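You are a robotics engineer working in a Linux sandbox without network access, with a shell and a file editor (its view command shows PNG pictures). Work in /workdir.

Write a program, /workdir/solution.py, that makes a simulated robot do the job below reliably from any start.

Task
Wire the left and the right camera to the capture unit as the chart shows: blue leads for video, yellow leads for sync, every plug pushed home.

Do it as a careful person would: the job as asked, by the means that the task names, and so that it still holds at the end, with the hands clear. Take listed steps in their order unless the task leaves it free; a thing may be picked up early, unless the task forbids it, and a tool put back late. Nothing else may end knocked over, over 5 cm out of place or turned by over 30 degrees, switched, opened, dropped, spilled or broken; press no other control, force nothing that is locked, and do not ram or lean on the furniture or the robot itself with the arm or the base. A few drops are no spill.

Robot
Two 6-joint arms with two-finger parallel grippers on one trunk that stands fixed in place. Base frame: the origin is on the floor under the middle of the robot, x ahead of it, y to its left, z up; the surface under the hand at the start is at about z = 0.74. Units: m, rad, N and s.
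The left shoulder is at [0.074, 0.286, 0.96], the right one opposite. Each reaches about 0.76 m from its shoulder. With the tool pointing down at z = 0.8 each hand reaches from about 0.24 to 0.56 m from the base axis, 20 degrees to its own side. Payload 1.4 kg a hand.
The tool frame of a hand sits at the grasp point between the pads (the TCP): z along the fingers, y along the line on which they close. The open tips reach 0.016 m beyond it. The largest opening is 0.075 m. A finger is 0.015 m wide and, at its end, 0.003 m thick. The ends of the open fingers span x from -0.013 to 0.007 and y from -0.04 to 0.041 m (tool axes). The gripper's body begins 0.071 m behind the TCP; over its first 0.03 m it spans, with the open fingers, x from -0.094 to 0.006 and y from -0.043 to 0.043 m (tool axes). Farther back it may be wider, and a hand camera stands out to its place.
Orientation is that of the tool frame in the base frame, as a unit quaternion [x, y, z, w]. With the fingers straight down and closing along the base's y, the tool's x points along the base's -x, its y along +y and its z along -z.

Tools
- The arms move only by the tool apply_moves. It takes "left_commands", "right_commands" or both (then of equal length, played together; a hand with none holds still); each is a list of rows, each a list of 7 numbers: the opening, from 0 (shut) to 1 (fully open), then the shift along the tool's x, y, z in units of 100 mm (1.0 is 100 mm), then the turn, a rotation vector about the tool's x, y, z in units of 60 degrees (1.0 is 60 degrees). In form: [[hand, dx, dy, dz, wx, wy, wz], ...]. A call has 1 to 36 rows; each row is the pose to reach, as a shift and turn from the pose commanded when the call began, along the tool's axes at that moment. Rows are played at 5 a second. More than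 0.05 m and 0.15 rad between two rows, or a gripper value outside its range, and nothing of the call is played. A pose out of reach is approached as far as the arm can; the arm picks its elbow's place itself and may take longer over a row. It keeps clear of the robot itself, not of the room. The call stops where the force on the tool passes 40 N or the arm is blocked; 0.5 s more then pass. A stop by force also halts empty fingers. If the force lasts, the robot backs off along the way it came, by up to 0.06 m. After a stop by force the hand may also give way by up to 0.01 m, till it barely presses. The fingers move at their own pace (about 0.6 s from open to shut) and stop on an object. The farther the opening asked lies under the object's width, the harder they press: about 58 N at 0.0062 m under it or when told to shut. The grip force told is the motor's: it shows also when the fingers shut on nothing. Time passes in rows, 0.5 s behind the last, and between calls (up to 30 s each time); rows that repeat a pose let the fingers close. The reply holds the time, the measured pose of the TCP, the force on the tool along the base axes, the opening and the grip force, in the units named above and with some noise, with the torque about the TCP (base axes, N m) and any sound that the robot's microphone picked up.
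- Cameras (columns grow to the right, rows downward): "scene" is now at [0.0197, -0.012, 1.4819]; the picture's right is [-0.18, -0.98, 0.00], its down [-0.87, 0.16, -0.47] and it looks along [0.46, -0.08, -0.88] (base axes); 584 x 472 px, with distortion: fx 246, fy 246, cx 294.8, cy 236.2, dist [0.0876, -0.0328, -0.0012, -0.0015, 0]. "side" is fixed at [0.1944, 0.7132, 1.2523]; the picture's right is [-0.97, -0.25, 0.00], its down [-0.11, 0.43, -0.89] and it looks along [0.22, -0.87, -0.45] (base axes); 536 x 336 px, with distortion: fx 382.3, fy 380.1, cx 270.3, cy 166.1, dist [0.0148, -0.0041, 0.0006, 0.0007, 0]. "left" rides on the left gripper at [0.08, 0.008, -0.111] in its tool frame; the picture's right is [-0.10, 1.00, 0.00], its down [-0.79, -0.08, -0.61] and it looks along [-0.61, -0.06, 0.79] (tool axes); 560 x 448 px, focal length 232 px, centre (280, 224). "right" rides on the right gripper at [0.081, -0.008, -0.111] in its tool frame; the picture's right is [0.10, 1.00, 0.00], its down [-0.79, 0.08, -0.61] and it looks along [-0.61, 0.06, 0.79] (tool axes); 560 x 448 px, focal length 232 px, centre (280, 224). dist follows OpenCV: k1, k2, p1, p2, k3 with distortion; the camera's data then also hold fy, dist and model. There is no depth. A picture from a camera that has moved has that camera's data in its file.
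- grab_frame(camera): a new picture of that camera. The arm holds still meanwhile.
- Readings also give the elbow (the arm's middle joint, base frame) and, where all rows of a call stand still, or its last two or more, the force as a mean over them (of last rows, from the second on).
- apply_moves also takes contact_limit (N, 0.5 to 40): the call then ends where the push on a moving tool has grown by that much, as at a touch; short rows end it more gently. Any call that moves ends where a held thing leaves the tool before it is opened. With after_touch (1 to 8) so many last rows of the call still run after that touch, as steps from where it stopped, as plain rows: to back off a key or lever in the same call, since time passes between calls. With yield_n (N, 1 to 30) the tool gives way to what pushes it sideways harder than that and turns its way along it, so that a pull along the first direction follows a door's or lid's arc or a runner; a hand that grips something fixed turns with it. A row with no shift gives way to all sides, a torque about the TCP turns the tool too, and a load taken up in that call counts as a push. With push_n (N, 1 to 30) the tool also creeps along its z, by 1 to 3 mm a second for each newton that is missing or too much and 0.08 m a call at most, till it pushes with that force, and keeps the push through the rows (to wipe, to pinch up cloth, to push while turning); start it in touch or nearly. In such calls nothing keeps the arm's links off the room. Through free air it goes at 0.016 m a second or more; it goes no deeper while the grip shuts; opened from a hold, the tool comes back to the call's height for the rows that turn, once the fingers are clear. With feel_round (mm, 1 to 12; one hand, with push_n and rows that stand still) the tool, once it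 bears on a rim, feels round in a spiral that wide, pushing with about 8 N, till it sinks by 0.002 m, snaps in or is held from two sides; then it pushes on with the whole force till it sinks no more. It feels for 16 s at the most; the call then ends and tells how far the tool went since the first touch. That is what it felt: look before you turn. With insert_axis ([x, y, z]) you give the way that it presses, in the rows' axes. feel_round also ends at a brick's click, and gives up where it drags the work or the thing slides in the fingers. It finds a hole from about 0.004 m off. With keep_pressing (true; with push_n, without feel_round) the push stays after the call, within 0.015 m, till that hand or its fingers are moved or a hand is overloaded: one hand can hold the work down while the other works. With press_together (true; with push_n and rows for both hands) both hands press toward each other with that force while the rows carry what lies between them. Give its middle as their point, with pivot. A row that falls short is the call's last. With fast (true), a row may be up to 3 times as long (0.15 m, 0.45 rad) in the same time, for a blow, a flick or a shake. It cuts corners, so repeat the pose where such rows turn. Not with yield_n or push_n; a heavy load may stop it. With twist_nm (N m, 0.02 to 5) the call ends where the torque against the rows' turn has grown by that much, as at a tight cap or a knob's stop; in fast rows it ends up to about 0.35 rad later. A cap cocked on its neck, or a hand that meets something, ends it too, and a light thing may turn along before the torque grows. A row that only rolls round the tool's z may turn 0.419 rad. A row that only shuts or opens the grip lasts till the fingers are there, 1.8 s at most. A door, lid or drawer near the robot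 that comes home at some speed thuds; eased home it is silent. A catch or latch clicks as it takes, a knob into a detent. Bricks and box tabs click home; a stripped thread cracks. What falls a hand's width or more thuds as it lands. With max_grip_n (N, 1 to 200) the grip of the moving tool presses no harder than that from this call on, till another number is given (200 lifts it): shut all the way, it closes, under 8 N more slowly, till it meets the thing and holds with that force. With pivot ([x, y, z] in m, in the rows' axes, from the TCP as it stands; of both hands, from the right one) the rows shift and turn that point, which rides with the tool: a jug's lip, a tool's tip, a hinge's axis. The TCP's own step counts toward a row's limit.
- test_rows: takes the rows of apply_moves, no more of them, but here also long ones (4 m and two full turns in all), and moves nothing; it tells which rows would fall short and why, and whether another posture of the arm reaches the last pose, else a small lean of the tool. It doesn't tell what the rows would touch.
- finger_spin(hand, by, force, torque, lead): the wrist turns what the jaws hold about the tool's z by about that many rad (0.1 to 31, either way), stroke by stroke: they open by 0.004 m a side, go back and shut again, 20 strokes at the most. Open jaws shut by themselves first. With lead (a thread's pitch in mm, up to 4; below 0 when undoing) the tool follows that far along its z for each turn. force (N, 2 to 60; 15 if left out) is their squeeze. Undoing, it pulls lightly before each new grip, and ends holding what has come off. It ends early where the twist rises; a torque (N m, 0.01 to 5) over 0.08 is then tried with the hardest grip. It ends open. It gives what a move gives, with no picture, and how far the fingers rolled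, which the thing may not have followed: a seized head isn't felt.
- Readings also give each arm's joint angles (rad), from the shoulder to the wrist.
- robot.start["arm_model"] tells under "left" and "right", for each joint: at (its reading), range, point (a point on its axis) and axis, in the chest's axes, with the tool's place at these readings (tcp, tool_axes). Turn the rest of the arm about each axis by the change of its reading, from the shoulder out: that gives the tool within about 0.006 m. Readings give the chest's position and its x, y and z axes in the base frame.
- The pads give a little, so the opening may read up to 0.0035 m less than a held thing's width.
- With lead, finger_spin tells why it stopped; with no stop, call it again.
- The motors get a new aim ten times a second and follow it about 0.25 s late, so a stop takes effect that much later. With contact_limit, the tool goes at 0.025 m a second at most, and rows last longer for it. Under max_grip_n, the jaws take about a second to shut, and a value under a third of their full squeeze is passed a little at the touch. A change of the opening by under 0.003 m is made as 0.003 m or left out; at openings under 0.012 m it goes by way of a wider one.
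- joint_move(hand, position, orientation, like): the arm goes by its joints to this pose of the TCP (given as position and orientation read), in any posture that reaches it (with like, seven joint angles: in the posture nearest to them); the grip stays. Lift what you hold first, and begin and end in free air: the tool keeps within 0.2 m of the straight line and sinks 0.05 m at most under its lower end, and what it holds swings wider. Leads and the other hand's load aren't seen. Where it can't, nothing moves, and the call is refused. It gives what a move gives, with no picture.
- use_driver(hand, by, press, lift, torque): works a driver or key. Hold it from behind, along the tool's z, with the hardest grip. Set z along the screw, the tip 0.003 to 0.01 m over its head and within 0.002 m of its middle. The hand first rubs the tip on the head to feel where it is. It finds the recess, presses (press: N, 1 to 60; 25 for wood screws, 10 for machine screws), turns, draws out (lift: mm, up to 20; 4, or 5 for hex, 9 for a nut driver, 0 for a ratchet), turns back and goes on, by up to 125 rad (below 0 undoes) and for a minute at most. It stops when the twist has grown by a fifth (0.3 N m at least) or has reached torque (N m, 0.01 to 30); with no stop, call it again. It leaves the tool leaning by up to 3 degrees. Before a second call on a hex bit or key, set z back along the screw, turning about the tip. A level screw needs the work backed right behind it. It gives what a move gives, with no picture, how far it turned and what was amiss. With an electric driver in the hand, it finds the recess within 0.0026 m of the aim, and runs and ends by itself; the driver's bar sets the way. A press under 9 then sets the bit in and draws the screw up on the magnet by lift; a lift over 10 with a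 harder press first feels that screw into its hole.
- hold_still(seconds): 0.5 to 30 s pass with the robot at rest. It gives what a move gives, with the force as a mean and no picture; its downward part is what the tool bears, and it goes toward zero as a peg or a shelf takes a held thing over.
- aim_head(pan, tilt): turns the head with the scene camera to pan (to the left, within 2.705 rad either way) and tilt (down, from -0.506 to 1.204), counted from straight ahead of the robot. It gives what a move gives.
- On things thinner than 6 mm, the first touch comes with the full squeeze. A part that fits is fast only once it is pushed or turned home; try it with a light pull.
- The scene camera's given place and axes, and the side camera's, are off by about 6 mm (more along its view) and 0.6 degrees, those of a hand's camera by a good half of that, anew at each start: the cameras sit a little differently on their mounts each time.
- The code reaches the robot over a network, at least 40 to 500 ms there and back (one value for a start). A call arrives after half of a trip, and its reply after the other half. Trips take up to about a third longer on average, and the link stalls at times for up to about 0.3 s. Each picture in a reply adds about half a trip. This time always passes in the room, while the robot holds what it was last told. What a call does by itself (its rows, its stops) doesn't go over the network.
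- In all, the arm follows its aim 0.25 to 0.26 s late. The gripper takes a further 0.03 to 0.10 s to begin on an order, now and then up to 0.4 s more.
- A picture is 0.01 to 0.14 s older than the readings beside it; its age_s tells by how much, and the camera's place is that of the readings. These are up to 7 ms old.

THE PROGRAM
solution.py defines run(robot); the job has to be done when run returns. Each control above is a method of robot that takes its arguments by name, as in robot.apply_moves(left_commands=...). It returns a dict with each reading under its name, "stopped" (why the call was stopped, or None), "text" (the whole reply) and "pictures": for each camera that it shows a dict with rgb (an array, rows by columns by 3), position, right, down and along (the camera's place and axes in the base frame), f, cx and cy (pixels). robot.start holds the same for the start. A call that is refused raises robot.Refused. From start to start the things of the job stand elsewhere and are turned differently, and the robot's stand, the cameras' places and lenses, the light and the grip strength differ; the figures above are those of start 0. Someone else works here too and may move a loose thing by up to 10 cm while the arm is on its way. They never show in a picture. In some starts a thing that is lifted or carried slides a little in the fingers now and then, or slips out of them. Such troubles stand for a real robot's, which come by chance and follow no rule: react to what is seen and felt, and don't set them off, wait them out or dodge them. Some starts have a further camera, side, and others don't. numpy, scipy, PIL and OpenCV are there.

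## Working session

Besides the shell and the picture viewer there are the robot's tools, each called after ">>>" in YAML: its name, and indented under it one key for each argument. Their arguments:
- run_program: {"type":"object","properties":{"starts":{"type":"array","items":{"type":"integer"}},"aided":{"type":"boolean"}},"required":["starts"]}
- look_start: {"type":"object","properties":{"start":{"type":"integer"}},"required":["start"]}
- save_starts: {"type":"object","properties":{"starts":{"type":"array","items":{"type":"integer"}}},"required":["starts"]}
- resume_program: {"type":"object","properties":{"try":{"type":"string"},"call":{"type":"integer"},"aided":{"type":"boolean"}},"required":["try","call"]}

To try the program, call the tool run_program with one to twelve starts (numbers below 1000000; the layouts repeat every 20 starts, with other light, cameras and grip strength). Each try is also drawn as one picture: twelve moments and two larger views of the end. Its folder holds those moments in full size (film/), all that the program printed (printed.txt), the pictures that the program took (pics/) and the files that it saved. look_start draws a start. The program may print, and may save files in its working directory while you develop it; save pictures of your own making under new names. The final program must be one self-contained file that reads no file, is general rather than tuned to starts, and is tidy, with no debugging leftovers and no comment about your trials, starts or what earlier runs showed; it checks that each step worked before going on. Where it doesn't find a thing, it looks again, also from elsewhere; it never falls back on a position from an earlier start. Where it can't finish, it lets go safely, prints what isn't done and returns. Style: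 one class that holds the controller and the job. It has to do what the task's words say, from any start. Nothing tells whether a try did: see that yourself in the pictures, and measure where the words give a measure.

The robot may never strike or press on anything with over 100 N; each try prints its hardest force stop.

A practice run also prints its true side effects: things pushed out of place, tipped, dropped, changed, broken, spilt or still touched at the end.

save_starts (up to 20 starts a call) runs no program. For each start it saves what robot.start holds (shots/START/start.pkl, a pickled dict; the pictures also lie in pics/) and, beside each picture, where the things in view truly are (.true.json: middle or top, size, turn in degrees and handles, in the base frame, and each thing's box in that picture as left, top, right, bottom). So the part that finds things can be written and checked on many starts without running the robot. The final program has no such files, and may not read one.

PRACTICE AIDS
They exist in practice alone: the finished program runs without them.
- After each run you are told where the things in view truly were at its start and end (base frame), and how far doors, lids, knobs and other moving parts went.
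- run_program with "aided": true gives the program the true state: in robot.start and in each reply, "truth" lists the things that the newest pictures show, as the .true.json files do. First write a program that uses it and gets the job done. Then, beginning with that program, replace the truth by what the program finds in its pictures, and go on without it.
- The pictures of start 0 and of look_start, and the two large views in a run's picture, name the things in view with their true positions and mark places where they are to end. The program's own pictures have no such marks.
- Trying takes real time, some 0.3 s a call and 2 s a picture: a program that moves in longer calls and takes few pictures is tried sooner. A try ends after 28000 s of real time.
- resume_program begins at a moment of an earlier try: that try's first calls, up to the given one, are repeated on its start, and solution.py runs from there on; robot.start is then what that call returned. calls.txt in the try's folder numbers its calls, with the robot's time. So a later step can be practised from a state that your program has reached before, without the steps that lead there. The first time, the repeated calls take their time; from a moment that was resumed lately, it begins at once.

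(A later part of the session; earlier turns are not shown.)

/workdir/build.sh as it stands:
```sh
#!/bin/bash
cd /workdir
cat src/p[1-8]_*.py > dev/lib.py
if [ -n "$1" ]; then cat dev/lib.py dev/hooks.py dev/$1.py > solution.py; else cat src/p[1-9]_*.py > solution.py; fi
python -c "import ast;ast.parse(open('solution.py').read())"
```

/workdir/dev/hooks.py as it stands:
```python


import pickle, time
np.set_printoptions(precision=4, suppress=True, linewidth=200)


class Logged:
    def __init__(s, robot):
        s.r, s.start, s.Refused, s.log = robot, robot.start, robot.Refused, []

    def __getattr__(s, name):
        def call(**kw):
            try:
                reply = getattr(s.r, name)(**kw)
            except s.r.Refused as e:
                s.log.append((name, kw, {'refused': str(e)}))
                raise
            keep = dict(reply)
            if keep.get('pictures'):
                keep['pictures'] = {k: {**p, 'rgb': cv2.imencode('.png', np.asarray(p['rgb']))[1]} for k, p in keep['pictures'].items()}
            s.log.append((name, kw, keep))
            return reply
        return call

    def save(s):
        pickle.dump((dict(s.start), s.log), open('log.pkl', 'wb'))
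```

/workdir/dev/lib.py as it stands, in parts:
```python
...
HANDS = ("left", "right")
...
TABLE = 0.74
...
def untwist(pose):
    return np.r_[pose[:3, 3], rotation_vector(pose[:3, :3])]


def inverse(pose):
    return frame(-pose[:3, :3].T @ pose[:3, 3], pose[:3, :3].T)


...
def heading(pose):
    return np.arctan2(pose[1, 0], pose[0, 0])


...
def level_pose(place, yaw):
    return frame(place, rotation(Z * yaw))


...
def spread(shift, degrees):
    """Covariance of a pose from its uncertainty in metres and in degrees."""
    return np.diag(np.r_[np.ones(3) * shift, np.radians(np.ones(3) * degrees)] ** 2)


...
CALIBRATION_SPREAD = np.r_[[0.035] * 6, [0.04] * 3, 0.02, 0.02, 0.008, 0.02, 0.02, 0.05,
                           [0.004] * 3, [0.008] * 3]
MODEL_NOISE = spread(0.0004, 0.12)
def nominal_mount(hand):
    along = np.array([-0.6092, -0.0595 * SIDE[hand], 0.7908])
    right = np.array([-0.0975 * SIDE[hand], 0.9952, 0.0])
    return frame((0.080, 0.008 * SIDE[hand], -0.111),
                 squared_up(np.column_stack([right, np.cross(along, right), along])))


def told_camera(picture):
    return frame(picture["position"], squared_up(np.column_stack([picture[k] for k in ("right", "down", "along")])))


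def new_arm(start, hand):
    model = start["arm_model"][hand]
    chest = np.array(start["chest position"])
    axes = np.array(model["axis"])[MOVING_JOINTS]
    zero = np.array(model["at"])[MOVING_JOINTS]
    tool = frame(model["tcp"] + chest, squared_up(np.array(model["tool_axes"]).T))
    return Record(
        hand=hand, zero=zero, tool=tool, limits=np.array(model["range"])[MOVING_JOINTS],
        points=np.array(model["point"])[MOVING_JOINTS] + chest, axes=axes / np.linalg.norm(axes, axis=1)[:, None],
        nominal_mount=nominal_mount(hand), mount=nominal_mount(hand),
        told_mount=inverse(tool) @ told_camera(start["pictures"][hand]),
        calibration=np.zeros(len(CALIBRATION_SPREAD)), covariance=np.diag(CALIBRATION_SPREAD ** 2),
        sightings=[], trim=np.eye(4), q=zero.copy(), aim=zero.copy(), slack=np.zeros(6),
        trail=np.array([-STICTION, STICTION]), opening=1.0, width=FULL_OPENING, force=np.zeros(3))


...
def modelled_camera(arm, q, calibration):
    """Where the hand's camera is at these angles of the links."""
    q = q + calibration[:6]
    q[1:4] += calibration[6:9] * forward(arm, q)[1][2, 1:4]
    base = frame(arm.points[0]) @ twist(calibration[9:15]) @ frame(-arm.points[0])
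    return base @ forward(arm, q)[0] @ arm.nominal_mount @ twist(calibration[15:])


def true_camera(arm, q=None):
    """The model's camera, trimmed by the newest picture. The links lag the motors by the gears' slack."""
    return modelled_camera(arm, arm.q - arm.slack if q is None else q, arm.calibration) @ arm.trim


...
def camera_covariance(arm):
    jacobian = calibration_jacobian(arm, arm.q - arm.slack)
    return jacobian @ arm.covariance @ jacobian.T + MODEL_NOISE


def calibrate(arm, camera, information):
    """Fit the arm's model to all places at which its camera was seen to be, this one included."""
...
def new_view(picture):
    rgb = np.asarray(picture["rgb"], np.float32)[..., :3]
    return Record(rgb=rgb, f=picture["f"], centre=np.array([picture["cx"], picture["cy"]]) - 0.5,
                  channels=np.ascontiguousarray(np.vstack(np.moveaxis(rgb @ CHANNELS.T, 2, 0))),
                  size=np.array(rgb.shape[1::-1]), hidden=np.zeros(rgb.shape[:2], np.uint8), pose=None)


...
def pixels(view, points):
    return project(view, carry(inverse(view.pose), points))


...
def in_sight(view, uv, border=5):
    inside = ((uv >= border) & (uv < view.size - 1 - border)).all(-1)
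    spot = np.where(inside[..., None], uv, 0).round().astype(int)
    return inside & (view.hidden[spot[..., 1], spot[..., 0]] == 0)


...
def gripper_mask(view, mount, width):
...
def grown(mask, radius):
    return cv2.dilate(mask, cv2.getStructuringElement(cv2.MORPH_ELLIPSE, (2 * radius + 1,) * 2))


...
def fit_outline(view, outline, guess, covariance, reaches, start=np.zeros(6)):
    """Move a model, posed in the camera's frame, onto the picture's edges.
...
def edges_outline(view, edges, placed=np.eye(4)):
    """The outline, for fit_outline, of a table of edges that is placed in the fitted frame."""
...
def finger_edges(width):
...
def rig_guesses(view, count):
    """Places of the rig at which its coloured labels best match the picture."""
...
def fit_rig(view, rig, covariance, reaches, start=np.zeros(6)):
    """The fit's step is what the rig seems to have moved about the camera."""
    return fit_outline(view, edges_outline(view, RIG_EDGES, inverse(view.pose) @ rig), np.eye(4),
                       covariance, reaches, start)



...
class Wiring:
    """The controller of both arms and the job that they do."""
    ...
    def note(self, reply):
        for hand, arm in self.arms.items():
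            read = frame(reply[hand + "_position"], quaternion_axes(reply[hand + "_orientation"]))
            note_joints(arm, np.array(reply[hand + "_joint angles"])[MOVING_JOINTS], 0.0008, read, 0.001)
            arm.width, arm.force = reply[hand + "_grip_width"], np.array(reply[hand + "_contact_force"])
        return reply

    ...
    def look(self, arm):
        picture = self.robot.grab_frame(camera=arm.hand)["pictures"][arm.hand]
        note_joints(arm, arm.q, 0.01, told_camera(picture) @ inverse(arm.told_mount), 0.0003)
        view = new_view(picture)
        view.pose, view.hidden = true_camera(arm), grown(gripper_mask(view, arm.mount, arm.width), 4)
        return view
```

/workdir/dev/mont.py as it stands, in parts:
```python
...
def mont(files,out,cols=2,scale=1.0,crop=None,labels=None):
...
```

>>> run_program:
  starts: [10,11,12,13,14,15,16,17,18,19]
  aided: true

```text
start 10: the program ran to its end; ended at 17 s after 18 calls; force stops 0; side effects: none; picture: runs/006_start10/film.png
truly, at the start (base frame, m): video lead middle [0.398, 0.004, 0.743]; video plug middle [0.423, 0.251, 0.747], turned -6.0 degrees; video plug middle [0.373, -0.243, 0.747], turned 174.0 degrees; sync lead middle [0.333, 0.076, 0.743]; sync plug middle [0.356, 0.336, 0.747], turned -5.0 degrees; sync plug middle [0.309, -0.184, 0.747], turned 175.0 degrees; video lead middle [0.486, -0.047, 0.743]; video plug middle [0.51, 0.201, 0.747], turned -6.0 degrees; video plug middle [0.46, -0.294, 0.747], turned 174.0 degrees; sync lead middle [0.466, 0.05, 0.743]; sync plug middle [0.518, 0.306, 0.747], turned -11.0 degrees; sync plug middle [0.414, -0.205, 0.747], turned 169.0 degrees
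truly, at the end (base frame, m): video lead middle [0.398, 0.004, 0.743]; video plug middle [0.423, 0.251, 0.747], turned -6.0 degrees; video plug middle [0.373, -0.243, 0.747], turned 174.0 degrees; sync lead middle [0.333, 0.076, 0.743]; sync plug middle [0.356, 0.336, 0.747], turned -5.0 degrees; sync plug middle [0.309, -0.184, 0.747], turned 175.0 degrees; video lead middle [0.486, -0.047, 0.743]; video plug middle [0.51, 0.201, 0.747], turned -6.0 degrees; video plug middle [0.46, -0.294, 0.747], turned 174.0 degrees; sync lead middle [0.466, 0.05, 0.743]; sync plug middle [0.518, 0.306, 0.747], turned -11.0 degrees; sync plug middle [0.414, -0.205, 0.747], turned 169.0 degrees; wiring chart middle [0.798, 0.098, 0.873], turned -96.0 degrees

start 11: the program ran to its end; ended at 20 s after 18 calls; force stops 0; side effects: none; picture: runs/006_start11/film.png
truly, at the start (base frame, m): video lead middle [0.233, -0.178, 0.743]; video plug middle [0.223, 0.07, 0.747], turned 2.0 degrees; video plug middle [0.244, -0.426, 0.747], turned -178.0 degrees; sync lead middle [0.393, -0.031, 0.743]; sync plug middle [0.418, 0.228, 0.747], turned 1.0 degrees; sync plug middle [0.369, -0.292, 0.747], turned 175.0 degrees; video lead middle [0.426, -0.183, 0.743]; video plug middle [0.477, 0.059, 0.747], turned -8.0 degrees; video plug middle [0.362, -0.421, 0.747], turned 169.0 degrees; sync lead middle [0.391, -0.036, 0.745]; sync plug middle [0.357, 0.222, 0.747], turned 3.0 degrees; sync plug middle [0.438, -0.293, 0.748], turned -171.0 degrees
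truly, at the end (base frame, m): video lead middle [0.233, -0.178, 0.743]; video plug middle [0.223, 0.07, 0.747], turned 2.0 degrees; video plug middle [0.244, -0.426, 0.747], turned -178.0 degrees; sync lead middle [0.393, -0.031, 0.743]; sync plug middle [0.418, 0.228, 0.747], turned 1.0 degrees; sync plug middle [0.369, -0.292, 0.747], turned 175.0 degrees; video lead middle [0.426, -0.183, 0.743]; video plug middle [0.477, 0.059, 0.747], turned -8.0 degrees; sync lead middle [0.391, -0.036, 0.745]; sync plug middle [0.357, 0.222, 0.747], turned 3.0 degrees; sync plug middle [0.438, -0.293, 0.748], turned -171.0 degrees; wiring chart middle [0.736, -0.154, 0.873], turned -94.0 degrees

start 12: the program ran to its end; ended at 22 s after 18 calls; force stops 0; side effects: none; picture: runs/006_start12/film.png
truly, at the start (base frame, m): video lead middle [0.242, -0.055, 0.743]; video plug middle [0.246, 0.193, 0.747], turned -1.0 degrees; video plug middle [0.239, -0.304, 0.747], turned 179.0 degrees; sync lead middle [0.341, 0.084, 0.743]; sync plug middle [0.328, 0.345, 0.747], turned 4.0 degrees; sync plug middle [0.336, -0.176, 0.747], turned 177.0 degrees; video lead middle [0.464, 0.067, 0.743]; video plug middle [0.488, 0.314, 0.747], turned -6.0 degrees; video plug middle [0.439, -0.18, 0.747], turned 174.0 degrees; sync lead middle [0.395, -0.053, 0.743]; sync plug middle [0.429, 0.206, 0.747], turned -8.0 degrees; sync plug middle [0.359, -0.311, 0.747], turned 173.0 degrees
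truly, at the end (base frame, m): video lead middle [0.242, -0.055, 0.743]; video plug middle [0.246, 0.193, 0.747], turned -1.0 degrees; video plug middle [0.239, -0.304, 0.747], turned 179.0 degrees; sync lead middle [0.341, 0.084, 0.743]; sync plug middle [0.328, 0.345, 0.747], turned 4.0 degrees; sync plug middle [0.336, -0.176, 0.747], turned 177.0 degrees; video lead middle [0.464, 0.067, 0.743]; video plug middle [0.488, 0.314, 0.747], turned -6.0 degrees; video plug middle [0.439, -0.18, 0.747], turned 174.0 degrees; sync lead middle [0.395, -0.053, 0.743]; sync plug middle [0.429, 0.206, 0.747], turned -8.0 degrees; sync plug middle [0.359, -0.311, 0.747], turned 173.0 degrees; wiring chart middle [0.743, -0.019, 0.873], turned -88.0 degrees

start 13: the program ran to its end; ended at 18 s after 18 calls; force stops 0; side effects: none; picture: runs/006_start13/film.png
truly, at the start (base frame, m): video lead middle [0.238, -0.053, 0.743]; video plug middle [0.259, 0.194, 0.747], turned -5.0 degrees; video plug middle [0.216, -0.301, 0.747], turned 175.0 degrees; sync lead middle [0.307, 0.009, 0.743]; sync plug middle [0.297, 0.27, 0.747], turned 2.0 degrees; sync plug middle [0.317, -0.251, 0.747], turned -178.0 degrees; video lead middle [0.408, -0.089, 0.743]; video plug middle [0.36, 0.154, 0.747], turned 11.0 degrees; video plug middle [0.456, -0.333, 0.747], turned -169.0 degrees; sync lead middle [0.407, 0.068, 0.743]; sync plug middle [0.352, 0.324, 0.747], turned 12.0 degrees; sync plug middle [0.46, -0.187, 0.747], turned -168.0 degrees
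truly, at the end (base frame, m): video lead middle [0.238, -0.053, 0.743]; video plug middle [0.259, 0.194, 0.747], turned -5.0 degrees; video plug middle [0.216, -0.301, 0.747], turned 175.0 degrees; sync lead middle [0.307, 0.009, 0.743]; sync plug middle [0.297, 0.27, 0.747], turned 2.0 degrees; sync plug middle [0.317, -0.251, 0.747], turned -178.0 degrees; video lead middle [0.408, -0.089, 0.743]; video plug middle [0.36, 0.154, 0.747], turned 11.0 degrees; video plug middle [0.456, -0.333, 0.747], turned -169.0 degrees; sync lead middle [0.407, 0.068, 0.743]; sync plug middle [0.352, 0.324, 0.747], turned 12.0 degrees; sync plug middle [0.46, -0.187, 0.747], turned -168.0 degrees; wiring chart middle [0.748, 0.062, 0.873], turned -87.0 degrees

start 14: the program ran to its end; ended at 19 s after 18 calls; force stops 0; side effects: none; picture: runs/006_start14/film.png
truly, at the start (base frame, m): video lead middle [0.304, 0.058, 0.743]; video plug middle [0.283, 0.306, 0.747], turned 5.0 degrees; video plug middle [0.325, -0.19, 0.747], turned -175.0 degrees; sync lead middle [0.458, 0.082, 0.745]; sync plug middle [0.441, 0.336, 0.747], turned -9.0 degrees; sync plug middle [0.464, -0.173, 0.747], turned 168.0 degrees; video lead middle [0.439, 0.088, 0.743]; video plug middle [0.49, 0.332, 0.747], turned -11.0 degrees; video plug middle [0.39, -0.156, 0.747], turned 169.0 degrees; sync lead middle [0.511, -0.11, 0.743]; sync plug middle [0.475, 0.148, 0.747], turned 8.0 degrees; sync plug middle [0.547, -0.369, 0.747], turned -172.0 degrees
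truly, at the end (base frame, m): video lead middle [0.304, 0.058, 0.743]; video plug middle [0.283, 0.306, 0.747], turned 5.0 degrees; video plug middle [0.325, -0.19, 0.747], turned -175.0 degrees; sync lead middle [0.458, 0.082, 0.745]; sync plug middle [0.441, 0.336, 0.747], turned -9.0 degrees; sync plug middle [0.464, -0.173, 0.747], turned 168.0 degrees; video lead middle [0.439, 0.088, 0.743]; video plug middle [0.49, 0.332, 0.747], turned -11.0 degrees; video plug middle [0.39, -0.156, 0.747], turned 169.0 degrees; sync lead middle [0.511, -0.11, 0.743]; sync plug middle [0.475, 0.148, 0.747], turned 8.0 degrees; sync plug middle [0.547, -0.369, 0.747], turned -172.0 degrees; wiring chart middle [0.797, -0.117, 0.873], turned -91.0 degrees

start 15: the program ran to its end; ended at 17 s after 18 calls; force stops 0; side effects: none; picture: runs/006_start15/film.png
truly, at the start (base frame, m): video lead middle [0.344, 0.015, 0.744]; video plug middle [0.38, 0.261, 0.747], turned -4.0 degrees; video plug middle [0.301, -0.23, 0.747], turned 173.0 degrees; sync lead middle [0.329, -0.005, 0.743]; sync plug middle [0.323, 0.255, 0.747], turned -2.0 degrees; sync plug middle [0.334, -0.265, 0.747], turned 178.0 degrees; video lead middle [0.43, -0.228, 0.743]; video plug middle [0.486, 0.014, 0.747], turned -13.0 degrees; video plug middle [0.372, -0.47, 0.747], turned 167.0 degrees; sync lead middle [0.442, -0.004, 0.743]; sync plug middle [0.484, 0.25, 0.747], turned -7.0 degrees; sync plug middle [0.334, -0.233, 0.755], turned 139.0 degrees
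truly, at the end (base frame, m): video lead middle [0.344, 0.015, 0.744]; video plug middle [0.38, 0.261, 0.747], turned -4.0 degrees; video plug middle [0.301, -0.23, 0.747], turned 173.0 degrees; sync lead middle [0.329, -0.005, 0.743]; sync plug middle [0.323, 0.255, 0.747], turned -2.0 degrees; sync plug middle [0.334, -0.265, 0.747], turned 178.0 degrees; video lead middle [0.43, -0.228, 0.743]; video plug middle [0.486, 0.014, 0.747], turned -13.0 degrees; video plug middle [0.372, -0.47, 0.747], turned 167.0 degrees; sync lead middle [0.442, -0.004, 0.743]; sync plug middle [0.484, 0.25, 0.747], turned -7.0 degrees; sync plug middle [0.334, -0.233, 0.755], turned 139.0 degrees; wiring chart middle [0.786, -0.103, 0.873], turned -92.0 degrees

start 16: the program ran to its end; ended at 17 s after 18 calls; force stops 0; side effects: none; picture: runs/006_start16/film.png
truly, at the start (base frame, m): video lead middle [0.292, -0.057, 0.743]; video plug middle [0.312, 0.191, 0.747], turned -5.0 degrees; video plug middle [0.271, -0.304, 0.747], turned 175.0 degrees; sync lead middle [0.383, -0.158, 0.743]; sync plug middle [0.375, 0.103, 0.747], turned 2.0 degrees; sync plug middle [0.391, -0.419, 0.747], turned -178.0 degrees; video lead middle [0.403, 0.031, 0.743]; video plug middle [0.405, 0.28, 0.747], turned -1.0 degrees; video plug middle [0.409, -0.217, 0.747], turned -176.0 degrees; sync lead middle [0.472, 0.073, 0.743]; sync plug middle [0.479, 0.334, 0.747], turned -2.0 degrees; sync plug middle [0.463, -0.188, 0.747], turned 178.0 degrees
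truly, at the end (base frame, m): video lead middle [0.292, -0.057, 0.743]; video plug middle [0.312, 0.191, 0.747], turned -5.0 degrees; video plug middle [0.271, -0.304, 0.747], turned 175.0 degrees; sync lead middle [0.383, -0.158, 0.743]; sync plug middle [0.375, 0.103, 0.747], turned 2.0 degrees; sync plug middle [0.391, -0.419, 0.747], turned -178.0 degrees; video lead middle [0.403, 0.031, 0.743]; video plug middle [0.405, 0.28, 0.747], turned -1.0 degrees; video plug middle [0.409, -0.217, 0.747], turned -176.0 degrees; sync lead middle [0.472, 0.073, 0.743]; sync plug middle [0.479, 0.334, 0.747], turned -2.0 degrees; sync plug middle [0.463, -0.188, 0.747], turned 178.0 degrees; wiring chart middle [0.8, -0.096, 0.873], turned -89.0 degrees

start 17: the program ran to its end; ended at 21 s after 18 calls; force stops 0; side effects: none; picture: runs/006_start17/film.png
truly, at the start (base frame, m): video lead middle [0.266, -0.094, 0.743]; video plug middle [0.261, 0.154, 0.747], turned 1.0 degrees; video plug middle [0.271, -0.343, 0.747], turned -179.0 degrees; sync lead middle [0.451, -0.07, 0.743]; sync plug middle [0.389, 0.183, 0.747], turned 13.0 degrees; sync plug middle [0.506, -0.325, 0.747], turned -173.0 degrees; video lead middle [0.484, -0.129, 0.745]; video plug middle [0.525, 0.114, 0.747], turned 1.0 degrees; video plug middle [0.4, -0.361, 0.747], turned 158.0 degrees; sync lead middle [0.465, -0.036, 0.744]; sync plug middle [0.447, 0.215, 0.747], turned 23.0 degrees; sync plug middle [0.461, -0.288, 0.747], turned -166.0 degrees
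truly, at the end (base frame, m): video lead middle [0.266, -0.094, 0.743]; video plug middle [0.261, 0.154, 0.747], turned 1.0 degrees; video plug middle [0.271, -0.343, 0.747], turned -179.0 degrees; sync lead middle [0.451, -0.07, 0.743]; sync plug middle [0.389, 0.183, 0.747], turned 13.0 degrees; sync plug middle [0.506, -0.325, 0.747], turned -173.0 degrees; video lead middle [0.484, -0.129, 0.745]; video plug middle [0.525, 0.114, 0.747], turned 1.0 degrees; video plug middle [0.4, -0.361, 0.747], turned 158.0 degrees; sync lead middle [0.465, -0.036, 0.744]; sync plug middle [0.447, 0.215, 0.747], turned 23.0 degrees; sync plug middle [0.461, -0.288, 0.747], turned -166.0 degrees; wiring chart middle [0.812, -0.091, 0.873], turned -92.0 degrees

start 18: the program ran to its end; ended at 18 s after 18 calls; force stops 0; side effects: none; picture: runs/006_start18/film.png
truly, at the start (base frame, m): video lead middle [0.357, 0.044, 0.744]; video plug middle [0.344, 0.288, 0.747], turned 14.0 degrees; video plug middle [0.295, -0.19, 0.748], turned 154.0 degrees; sync lead middle [0.301, 0.021, 0.743]; sync plug middle [0.267, 0.278, 0.747], turned 1.0 degrees; sync plug middle [0.353, -0.234, 0.747], turned -171.0 degrees; video lead middle [0.479, 0.086, 0.743]; video plug middle [0.461, 0.334, 0.747], turned 4.0 degrees; video plug middle [0.495, -0.162, 0.747], turned -176.0 degrees; sync lead middle [0.421, 0.041, 0.743]; sync plug middle [0.422, 0.302, 0.747], turned 0.0 degrees; sync plug middle [0.419, -0.22, 0.747], turned 180.0 degrees
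truly, at the end (base frame, m): video lead middle [0.357, 0.044, 0.744]; video plug middle [0.344, 0.288, 0.747], turned 14.0 degrees; video plug middle [0.295, -0.19, 0.748], turned 154.0 degrees; sync lead middle [0.301, 0.021, 0.743]; sync plug middle [0.267, 0.278, 0.747], turned 1.0 degrees; sync plug middle [0.353, -0.234, 0.747], turned -171.0 degrees; video lead middle [0.479, 0.086, 0.743]; video plug middle [0.461, 0.334, 0.747], turned 4.0 degrees; video plug middle [0.495, -0.162, 0.747], turned -176.0 degrees; sync lead middle [0.421, 0.041, 0.743]; sync plug middle [0.422, 0.302, 0.747], turned 0.0 degrees; sync plug middle [0.419, -0.22, 0.747], turned 180.0 degrees; wiring chart middle [0.808, -0.085, 0.873], turned -89.0 degrees

start 19: the program ran to its end; ended at 17 s after 18 calls; force stops 0; side effects: none; picture: runs/006_start19/film.png
truly, at the start (base frame, m): video lead middle [0.231, 0.068, 0.743]; video plug middle [0.249, 0.316, 0.747], turned -4.0 degrees; video plug middle [0.213, -0.18, 0.747], turned 176.0 degrees; sync lead middle [0.416, 0.203, 0.743]; sync plug middle [0.391, 0.462, 0.747], turned 1.0 degrees; sync plug middle [0.49, -0.045, 0.747], turned -155.0 degrees; video lead middle [0.401, -0.033, 0.743]; video plug middle [0.431, 0.213, 0.747], turned -14.0 degrees; video plug middle [0.386, -0.28, 0.747], turned 177.0 degrees; sync lead middle [0.377, 0.122, 0.743]; sync plug middle [0.345, 0.381, 0.747], turned 7.0 degrees; sync plug middle [0.414, -0.136, 0.747], turned -168.0 degrees
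truly, at the end (base frame, m): video lead middle [0.231, 0.068, 0.743]; video plug middle [0.249, 0.316, 0.747], turned -4.0 degrees; video plug middle [0.213, -0.18, 0.747], turned 176.0 degrees; sync lead middle [0.416, 0.203, 0.743]; sync plug middle [0.391, 0.462, 0.747], turned 1.0 degrees; sync plug middle [0.49, -0.045, 0.747], turned -155.0 degrees; video lead middle [0.401, -0.033, 0.743]; video plug middle [0.431, 0.213, 0.747], turned -14.0 degrees; video plug middle [0.386, -0.28, 0.747], turned 177.0 degrees; sync lead middle [0.377, 0.122, 0.743]; sync plug middle [0.345, 0.381, 0.747], turned 7.0 degrees; sync plug middle [0.414, -0.136, 0.747], turned -168.0 degrees; wiring chart middle [0.745, 0.118, 0.873], turned -89.0 degrees
```

```bash
cd /workdir; cat > dev/logs.py <<'E'
import pickle,glob,cv2,numpy as np,copy
def rundir(s,n=None):
    return sorted(glob.glob(f'/workdir/runs/{"%03d"%n if n else "*"}_start{s}'))[-1]
def load(d):
    st,L=pickle.load(open(d+'/log.pkl','rb'))
    return st,L
def pic(e):
    p=dict(list(e[2]['pictures'].values())[0]); p['rgb']=cv2.imdecode(p['rgb'],1); return p
def survey(s): return load(rundir(s,5 if s<10 else 6))
class Refused(Exception): pass
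class End(BaseException): pass
class Replay:
    Refused=Refused
    def __init__(s,st,L,stop=None): s.start=st;s.L=L;s.i=0;s.stop=stop
    def __getattr__(s,name):
        def call(**kw):
            if s.i>=len(s.L) or s.i==s.stop: raise End()
            e=s.L[s.i]
            if e[0]!=name: print('replay diverges at',s.i,name,e[0]); raise End()
            s.i+=1; r=dict(e[2])
            if 'refused' in r: raise Refused(r['refused'])
            if r.get('pictures'): r['pictures']={k:{**p,'rgb':cv2.imdecode(p['rgb'],1)} for k,p in r['pictures'].items()}
            return r
        return call
E
python - <<'E'
import sys; sys.path.insert(0,'dev')
from logs import *; from mont import mont
ims=[];lab=[]
for s in range(20):
    st,L=survey(s); G=[e for e in L if e[0]=='grab_frame']
    e=[g for g in G[4:6] if g[1]['camera']=='left'][0]
    ims.append(pic(e)['rgb'][::-1,::-1,::-1][60:380]); lab.append(str(s))
mont(ims[:12],'view/a.png',cols=3,labels=lab[:12])
st,L=survey(6); G=[e for e in L if e[0]=='grab_frame']
mont([pic(e)['rgb'][::-1,::-1,::-1] for e in G],'view/b.png',cols=4,scale=0.8)
E
```

```text
(no output)
```

View /workdir/view/a.png

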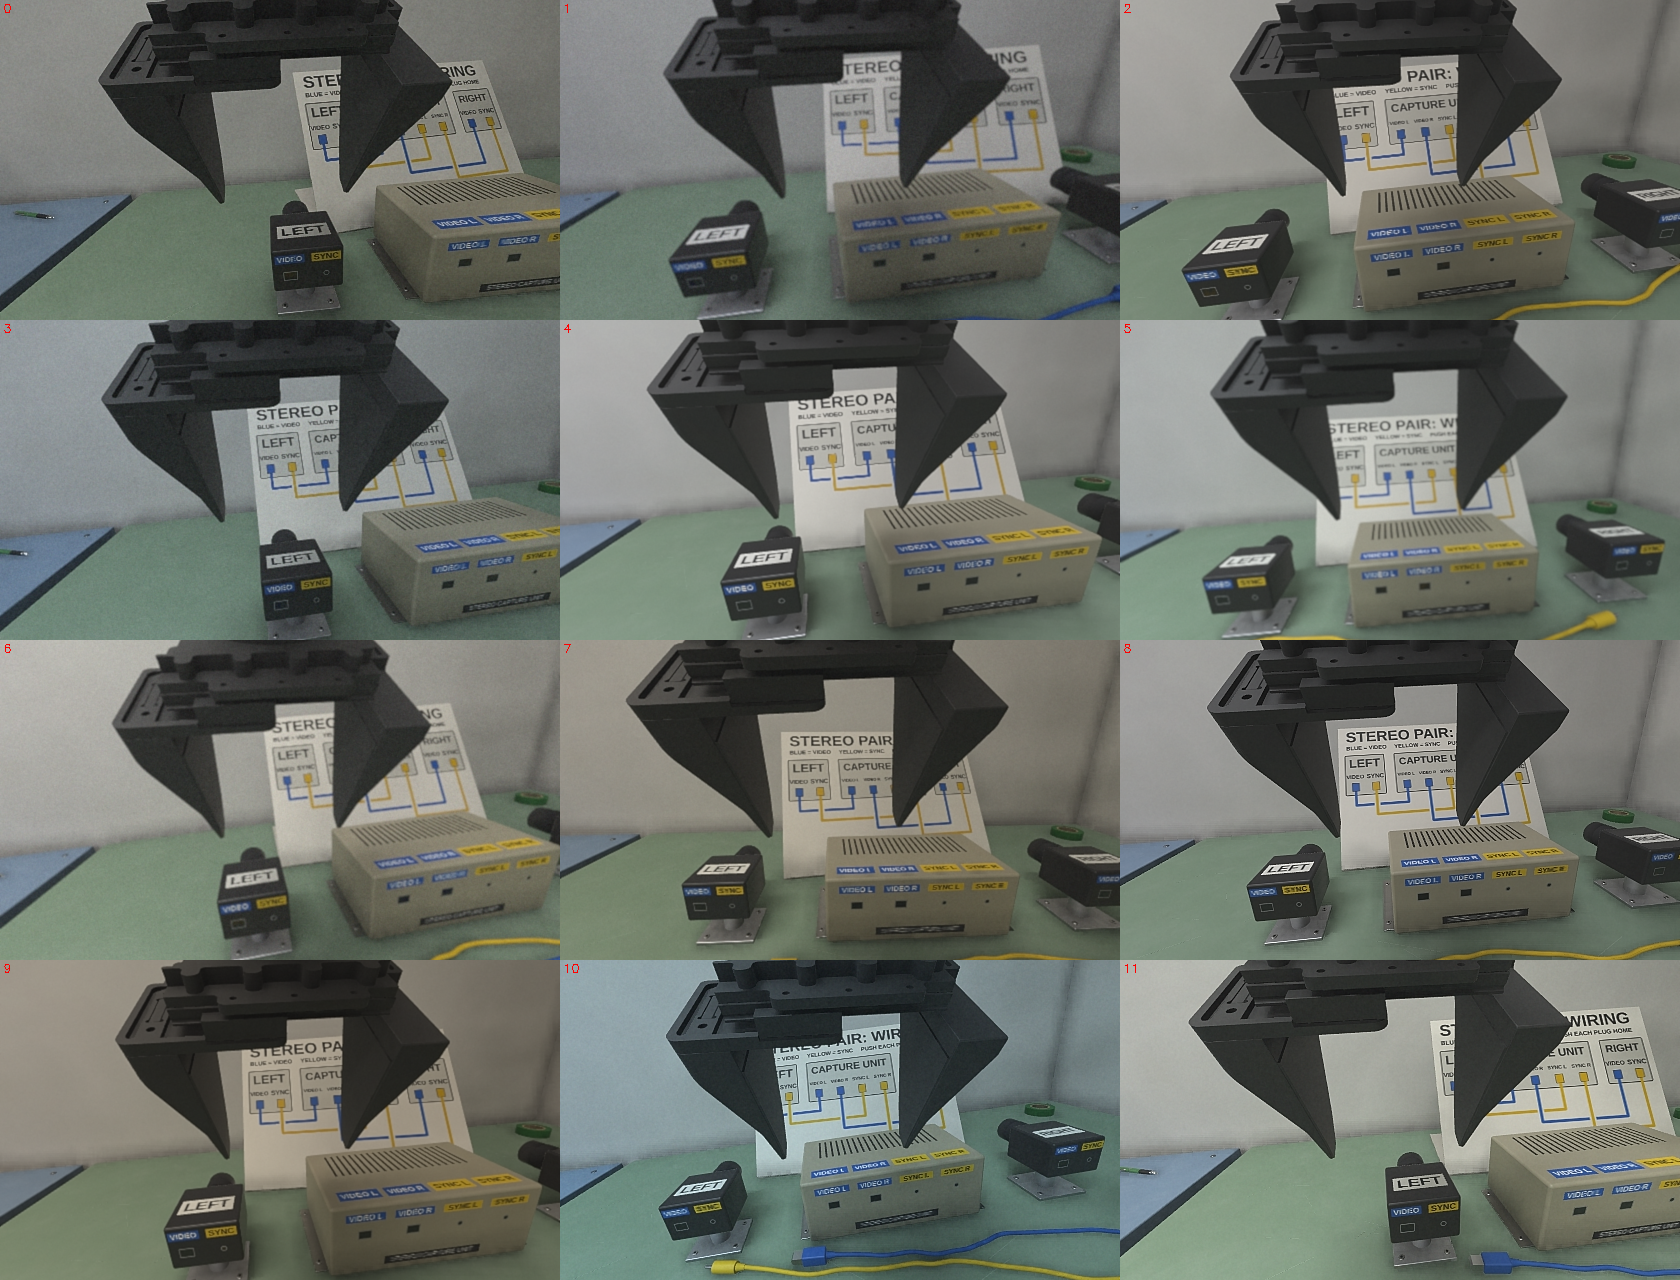

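View /workdir/view/b.png

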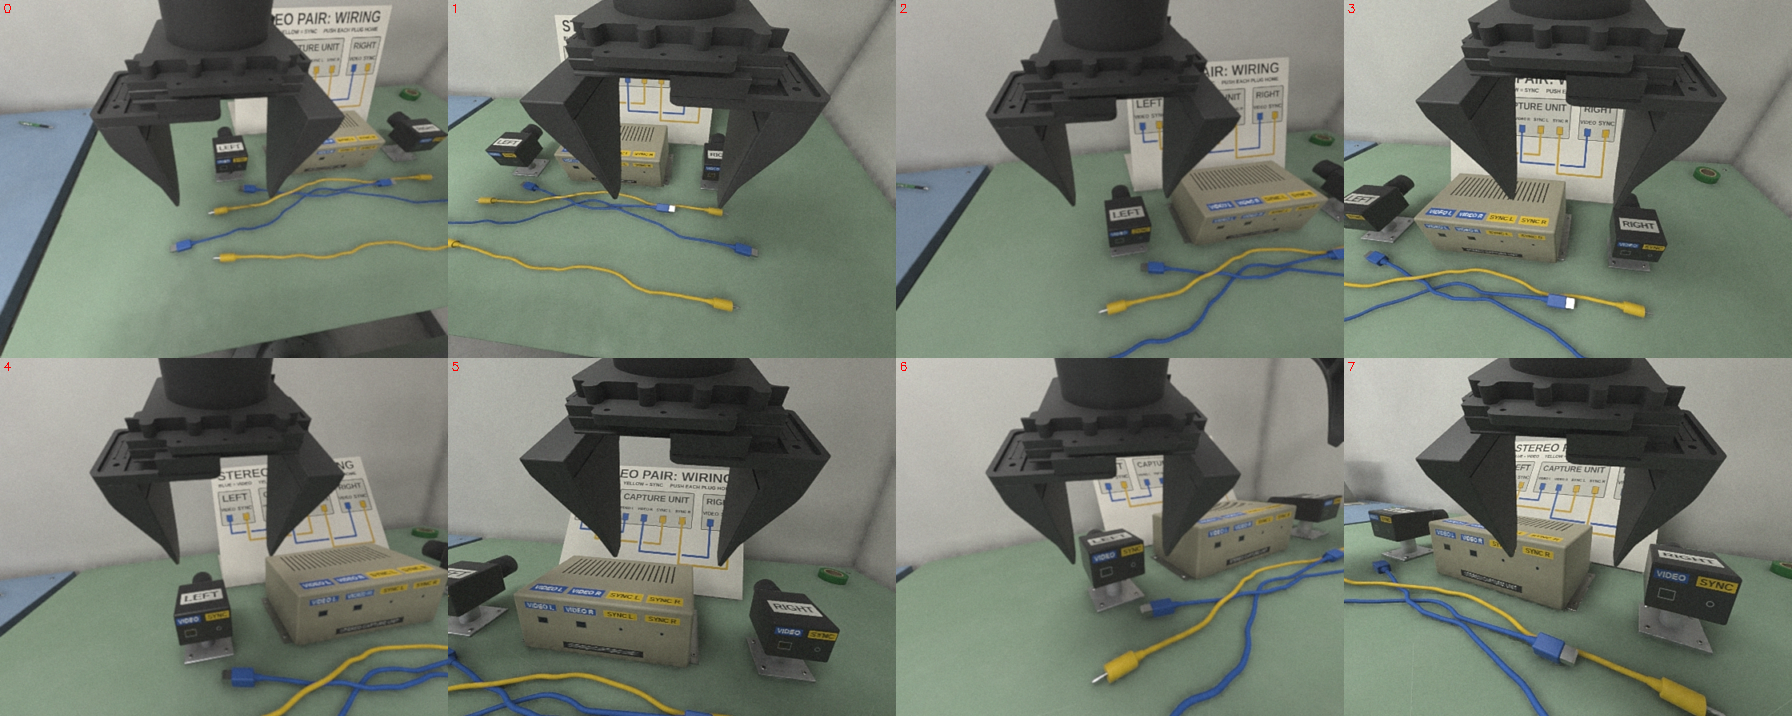

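```bash
cd /workdir; python - <<'E'
s=open('src/p1_geometry.py').read()
s=s.replace("nominal_mount=nominal_mount(hand), mount=nominal_mount(hand),","mount=nominal_mount(hand),").replace("arm.nominal_mount @ twist","arm.mount @ twist")
s=s.replace("[0.004] * 3, [0.008] * 3]","[0.0015] * 3, [0.006] * 3]")
open('src/p1_geometry.py','w').write(s)
E
cat >> src/p5_motion.py <<'E'

    def measure_mount(self, arm, picture):
        """Find how the camera sits on the hand from the outline of the open fingers."""
        view = new_view(picture)
        fit = fit_outline(view, edges_outline(view, finger_edges(arm.width)), inverse(nominal_mount(arm.hand)),
                          spread(0.003, 0.35), [10, 8, 5, 3, 2, 2])
        if fit.share > 0.5:
            arm.mount = inverse(fit.pose)
        return fit.share > 0.5

    def search_rig(self, view):
        """Where the rig seems to stand in this picture, found without knowing it beforehand."""
        loose = spread(0.01, 4)
        fits = [(fit_rig(view, guess, loose, [6, 5, 3, 2, 2]), guess) for guess in rig_guesses(view, 4)]
        fit, guess = max(fits, key=lambda pair: pair[0].hits)
        if fit.hits > 120 and fit.share > 0.5:
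            return view.pose @ fit.pose @ inverse(view.pose) @ guess
        return None

    def sight_rig(self, arm, view, start=np.zeros(6)):
        """Correct the arm's model, and the picture's pose, by the rig as the picture shows it."""
        covariance = camera_covariance(arm)
        blur = view.f * np.sqrt(np.trace(covariance[:3, :3]) / 0.2 ** 2 + np.trace(covariance[3:, 3:]))
        fit = fit_rig(view, self.rig, 2 * covariance, [int(np.clip(2 * blur, 3, 6)), 3, 2, 2], start)
        self.fit = fit
        if fit.hits < 25 or fit.share < 0.45:
            return False
        view.pose = view.pose @ inverse(fit.pose)
        calibrate(arm, view.pose, fit.information)
        return True
E
./build.sh x_survey; cat > dev/t1.py <<'E'
import sys,time; sys.path.insert(0,'/workdir/dev')
from lib import *; from logs import *; from mont import mont
np.set_printoptions(precision=3,suppress=True,linewidth=200)
def prep(s,verbose=False):
    st,L=survey(s); R=Replay(st,L); w=Wiring(R)
    for h in HANDS: w.measure_mount(w.arms[h],st['pictures'][h])
    V=[]
    for i,e in enumerate(L):
        if e[0]=='grab_frame':
            R.i=i; a=w.arms[e[1]['camera']]; v=w.look(a); V.append((a,v,a.q.copy(),a.slack.copy(),e))
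        else: w.note(e[2])
    out=[]
    for k in (2,3,4,5,6,7,0,1):
        a,v,q,sl,e=V[k]; a.q,a.slack,a.trim=q,sl,np.eye(4); v.pose=true_camera(a); p0=v.pose
        start=np.zeros(6)
        if not a.sightings:
            seen=w.search_rig(v)
            if seen is None: out.append('NOTFOUND'); continue
            if w.rig is None: w.rig=level_pose([*seen[:2,3],TABLE],heading(seen))
            start=untwist(inverse(v.pose)@seen@inverse(w.rig)@v.pose)
        ok=w.sight_rig(a,v,start); v.fit=w.fit; v.hand=a.hand
        d=untwist(inverse(p0)@v.pose)
        out.append('%s%d %d/%.2f %.1f/%.1f'%(a.hand[0],ok,w.fit.hits,w.fit.share,np.linalg.norm(d[:3])*1e3,np.degrees(np.linalg.norm(d[3:]))))
    if verbose: print(s,w.rig[:2,3],'%.1f'%np.degrees(heading(w.rig)),' | '.join(out))
    return w,V
if __name__=='__main__':
  for s in range(20):
    prep(s,True)
E
time python dev/t1.py
```

```text
0 [ 0.477 -0.117] -1.8 l1 331/0.99 6.5/0.9 | r1 515/0.96 10.4/2.9 | l1 290/0.99 1.8/0.2 | r1 512/1.00 4.3/0.8 | l1 284/0.98 1.0/0.4 | r1 410/0.97 1.6/0.1 | l1 343/0.97 0.9/0.2 | r1 242/0.95 0.2/0.2
1 [0.467 0.045] 1.9 r1 399/0.98 18.1/3.1 | l1 354/0.81 20.4/3.8 | r1 373/0.99 2.5/0.6 | l1 394/0.93 3.3/0.7 | r1 309/0.99 0.6/0.4 | l1 320/0.84 0.8/0.1 | r1 364/0.94 0.4/0.3 | l1 191/0.63 1.0/0.1
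2 [0.463 0.095] 3.1 r1 327/0.99 12.0/1.9 | l1 498/0.95 28.1/3.1 | r1 327/1.00 3.5/1.0 | l1 471/0.99 2.3/0.7 | r1 319/0.99 1.3/0.4 | l1 409/0.96 1.3/0.1 | r1 366/0.97 0.5/0.2 | l1 234/0.92 0.6/0.2
3 [ 0.489 -0.107] 1.7 l1 372/0.97 11.0/1.7 | NOTFOUND | l1 345/0.99 1.7/0.9 | NOTFOUND | l1 295/0.98 1.8/0.2 | NOTFOUND | l1 370/0.93 0.7/0.3 | NOTFOUND
4 [ 0.49  -0.013] 0.6 l1 403/0.97 4.9/0.7 | r1 409/0.99 6.1/6.5 | l1 404/0.98 2.0/0.4 | r1 411/0.99 3.7/1.1 | l1 336/0.94 0.4/0.2 | r1 362/0.97 0.4/0.2 | l1 337/0.87 1.0/0.3 | r1 427/0.95 0.8/0.3
5 [0.521 0.092] -0.1 l1 437/0.81 21.4/3.5 | r1 388/0.93 17.3/4.8 | l1 479/0.89 2.5/0.1 | r1 394/0.96 3.9/1.2 | l1 342/0.84 1.0/0.2 | r1 325/0.87 2.1/0.2 | l1 213/0.74 0.5/0.4 | r1 218/0.73 1.6/0.2
6 [ 0.501 -0.061] 2.7 l1 363/0.89 5.5/0.9 | r1 462/0.95 22.6/4.1 | l1 385/0.94 3.0/1.1 | r1 426/0.98 2.3/0.3 | l1 365/0.89 0.9/0.1 | r1 405/0.95 1.2/0.2 | l1 327/0.74 1.4/0.2 | r1 257/0.87 0.4/0.2
7 [0.559 0.053] -2.4 r1 414/0.97 25.3/3.4 | l1 460/0.93 30.0/3.8 | r1 403/0.99 4.8/1.0 | l1 472/0.98 4.7/1.2 | r1 334/0.95 1.2/0.2 | l1 349/0.95 0.7/0.3 | r1 274/0.92 0.8/0.1 | l1 300/0.86 1.1/0.4
8 [0.531 0.043] 2.3 r1 408/0.98 7.3/1.2 | l1 499/0.97 18.7/3.6 | r1 398/0.99 2.8/0.6 | l1 490/1.00 1.9/0.5 | r1 346/0.94 1.2/0.4 | l1 353/0.98 1.0/0.2 | r1 334/0.90 0.9/0.1 | l1 285/0.96 0.7/0.3
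9 [ 0.484 -0.01 ] 0.4 l1 397/0.96 7.3/1.1 | r1 359/0.86 5.7/1.6 | l1 404/0.98 1.7/0.5 | r1 391/0.94 1.7/0.2 | l1 358/0.93 0.4/0.2 | r1 341/0.86 0.4/0.2 | l1 333/0.87 0.6/0.2 | r1 262/0.69 1.0/0.3
10 [0.541 0.09 ] -1.4 r1 400/0.96 8.1/1.2 | l1 502/0.97 11.6/4.2 | r1 407/0.99 1.8/0.6 | l1 536/1.00 2.1/0.2 | r1 384/0.95 1.4/0.2 | l1 385/0.97 1.3/0.3 | r1 395/0.91 0.6/0.2 | l1 257/0.94 0.8/0.4
11 [ 0.494 -0.113] -0.3 l1 356/0.99 11.4/2.0 | r1 497/0.94 7.3/3.3 | l1 314/0.99 2.8/0.4 | r1 490/0.98 2.3/0.4 | l1 282/0.98 1.3/0.3 | r1 429/0.96 1.3/0.3 | l1 361/0.98 0.7/0.2 | r1 227/0.88 0.9/0.2
12 [ 0.489 -0.015] -0.6 l1 397/0.97 7.7/1.3 | r1 395/0.97 4.0/4.0 | l1 407/0.99 2.5/0.3 | r1 408/0.99 2.8/0.5 | l1 364/0.93 0.7/0.3 | r1 342/0.97 1.4/0.2 | l1 359/0.87 1.3/0.2 | r1 370/0.91 0.9/0.1
13 [0.489 0.04 ] 2.0 r1 404/0.98 15.3/2.7 | l1 391/0.92 12.1/4.7 | r1 400/1.00 4.2/0.7 | l1 399/0.96 1.6/0.4 | r1 346/0.99 1.4/0.4 | l1 360/0.96 0.9/0.2 | r1 410/0.95 0.7/0.1 | l1 259/0.80 0.9/0.2
14 [ 0.556 -0.024] 0.5 l1 450/0.98 26.0/3.4 | r1 480/0.98 29.4/4.1 | l1 429/0.99 4.3/0.6 | r1 467/1.00 1.4/0.4 | l1 287/0.96 1.3/0.2 | r1 314/0.98 0.5/0.2 | l1 253/0.95 0.8/0.1 | r1 266/0.97 0.6/0.2
15 [ 0.554 -0.104] 2.5 l1 370/0.90 4.1/0.5 | r1 519/0.96 20.8/3.0 | l1 380/0.94 4.1/1.2 | r1 536/1.00 4.5/1.1 | l1 342/0.88 0.7/0.1 | r1 357/0.99 1.6/0.4 | l1 340/0.78 1.2/0.2 | r1 257/0.94 1.1/0.3
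16 [ 0.517 -0.06 ] -1.4 l1 383/0.92 18.6/3.1 | r1 464/0.89 25.0/2.7 | l1 386/0.96 2.6/0.4 | r1 489/0.96 0.6/0.3 | l1 353/0.87 0.6/0.2 | r1 368/0.91 0.9/0.2 | l1 356/0.82 1.7/0.4 | r1 221/0.77 1.4/0.3
17 [ 0.554 -0.108] 3.3 l1 398/0.97 7.1/1.0 | r1 480/0.95 32.7/7.4 | l1 391/0.97 4.0/1.4 | r1 536/1.00 3.3/0.4 | l1 386/0.96 1.9/0.3 | r1 350/0.96 1.1/0.2 | l1 395/0.90 1.1/0.1 | r1 215/0.95 1.4/0.5
18 [ 0.522 -0.011] -2.1 l1 380/0.91 11.0/1.7 | r1 446/0.98 26.0/3.2 | l1 405/0.96 2.3/0.6 | r1 445/0.99 1.6/0.5 | l1 301/0.90 1.1/0.4 | r1 332/0.97 1.2/0.2 | l1 238/0.77 1.7/0.1 | r1 289/0.93 0.6/0.2
19 [0.489 0.078] -2.8 r1 397/0.96 20.1/3.3 | l1 462/0.94 12.8/2.2 | r1 393/0.99 1.8/1.3 | l1 423/0.97 2.1/0.8 | r1 381/0.97 1.1/0.3 | l1 401/0.94 1.7/0.4 | r1 460/0.95 0.8/0.3 | l1 231/0.85 0.7/0.2
real	0m29.396s
user	0m25.849s
sys	0m4.300s
```

```bash
cd /workdir; python - <<'E'
import sys; sys.path.insert(0,'dev')
from lib import *; from logs import *; from mont import mont
np.set_printoptions(precision=0,suppress=True,linewidth=220)
ims=[]
for s in range(20):
    st,L=survey(s)
    for h in HANDS:
        P=[st['pictures'][h]]+[pic(e) for e in L if e[0]=='grab_frame' and e[1]['camera']==h]
        o=[]
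        for p in P:
            v=new_view(p); v.pose=told_camera(p); v.hidden=grown(gripper_mask(v,nominal_mount(h),.075),10)
            g=np.stack(np.meshgrid(np.arange(.24,.5,.01),np.arange(-.4,.4,.01),[TABLE]),-1).reshape(-1,3)
            uv=pixels(v,g); uv=uv[in_sight(v,uv)].astype(int)
            o.append(np.median(v.rgb[uv[:,1],uv[:,0]],0))
        if s<8: print(s,h,*o)
        if s in (3,10,1): ims.append(P[2]['rgb'][::-1,::-1,::-1])
mont(ims,'view/a.png',cols=3)
E
```

```text
0 left [105. 121. 104.] [108. 124. 106.] [100. 116.  97.] [ 87. 102.  87.] [ 90. 104.  86.]
0 right [ 99. 111.  90.] [106. 118.  97.] [105. 117.  93.] [100. 112.  90.] [102. 113.  88.]
1 left [ 91. 106.  95.] [ 92. 107.  96.] [ 95. 110. 100.] [ 86. 102.  94.] [ 88. 102.  93.]
1 right [114. 136. 123.] [109. 131. 118.] [110. 132. 119.] [81. 95. 89.] [ 94. 111. 102.]
2 left [ 92. 105.  91.] [ 97. 111.  96.] [102. 115.  99.] [ 97. 108.  87.] [ 98. 110.  92.]
2 right [ 96. 109.  93.] [ 98. 112.  96.] [ 94. 105.  89.] [81. 87. 72.] [ 92. 101.  83.]
3 left [107. 128. 116.] [107. 128. 116.] [101. 122. 110.] [ 89. 108.  97.] [102. 123. 110.]
3 right [120. 137. 120.] [122. 138. 121.] [115. 131. 114.] [121. 138. 117.] [116. 133. 115.]
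4 left [102. 117. 103.] [105. 120. 107.] [124. 143. 126.] [110. 126. 111.] [106. 122. 106.]
4 right [111. 129. 115.] [115. 132. 119.] [120. 140. 125.] [ 91. 103.  91.] [102. 114. 102.]
5 left [ 97. 115. 101.] [ 90. 107.  94.] [ 99. 117. 102.] [102. 119.  98.] [ 91. 106.  92.]
5 right [104. 120. 106.] [105. 120. 107.] [115. 133. 117.] [ 88. 101.  87.] [112. 128. 113.]
6 left [113. 129. 109.] [120. 136. 116.] [110. 126. 108.] [101. 113. 101.] [111. 126. 111.]
6 right [107. 122. 104.] [120. 137. 118.] [114. 131. 113.] [82. 93. 79.] [105. 119. 103.]
7 left [ 95. 106.  87.] [ 99. 111.  91.] [ 97. 108.  89.] [ 92. 102.  82.] [103. 115.  93.]
7 right [105. 107.  86.] [118. 121.  97.] [108. 111.  89.] [123. 127. 101.] [103. 106.  86.]
```

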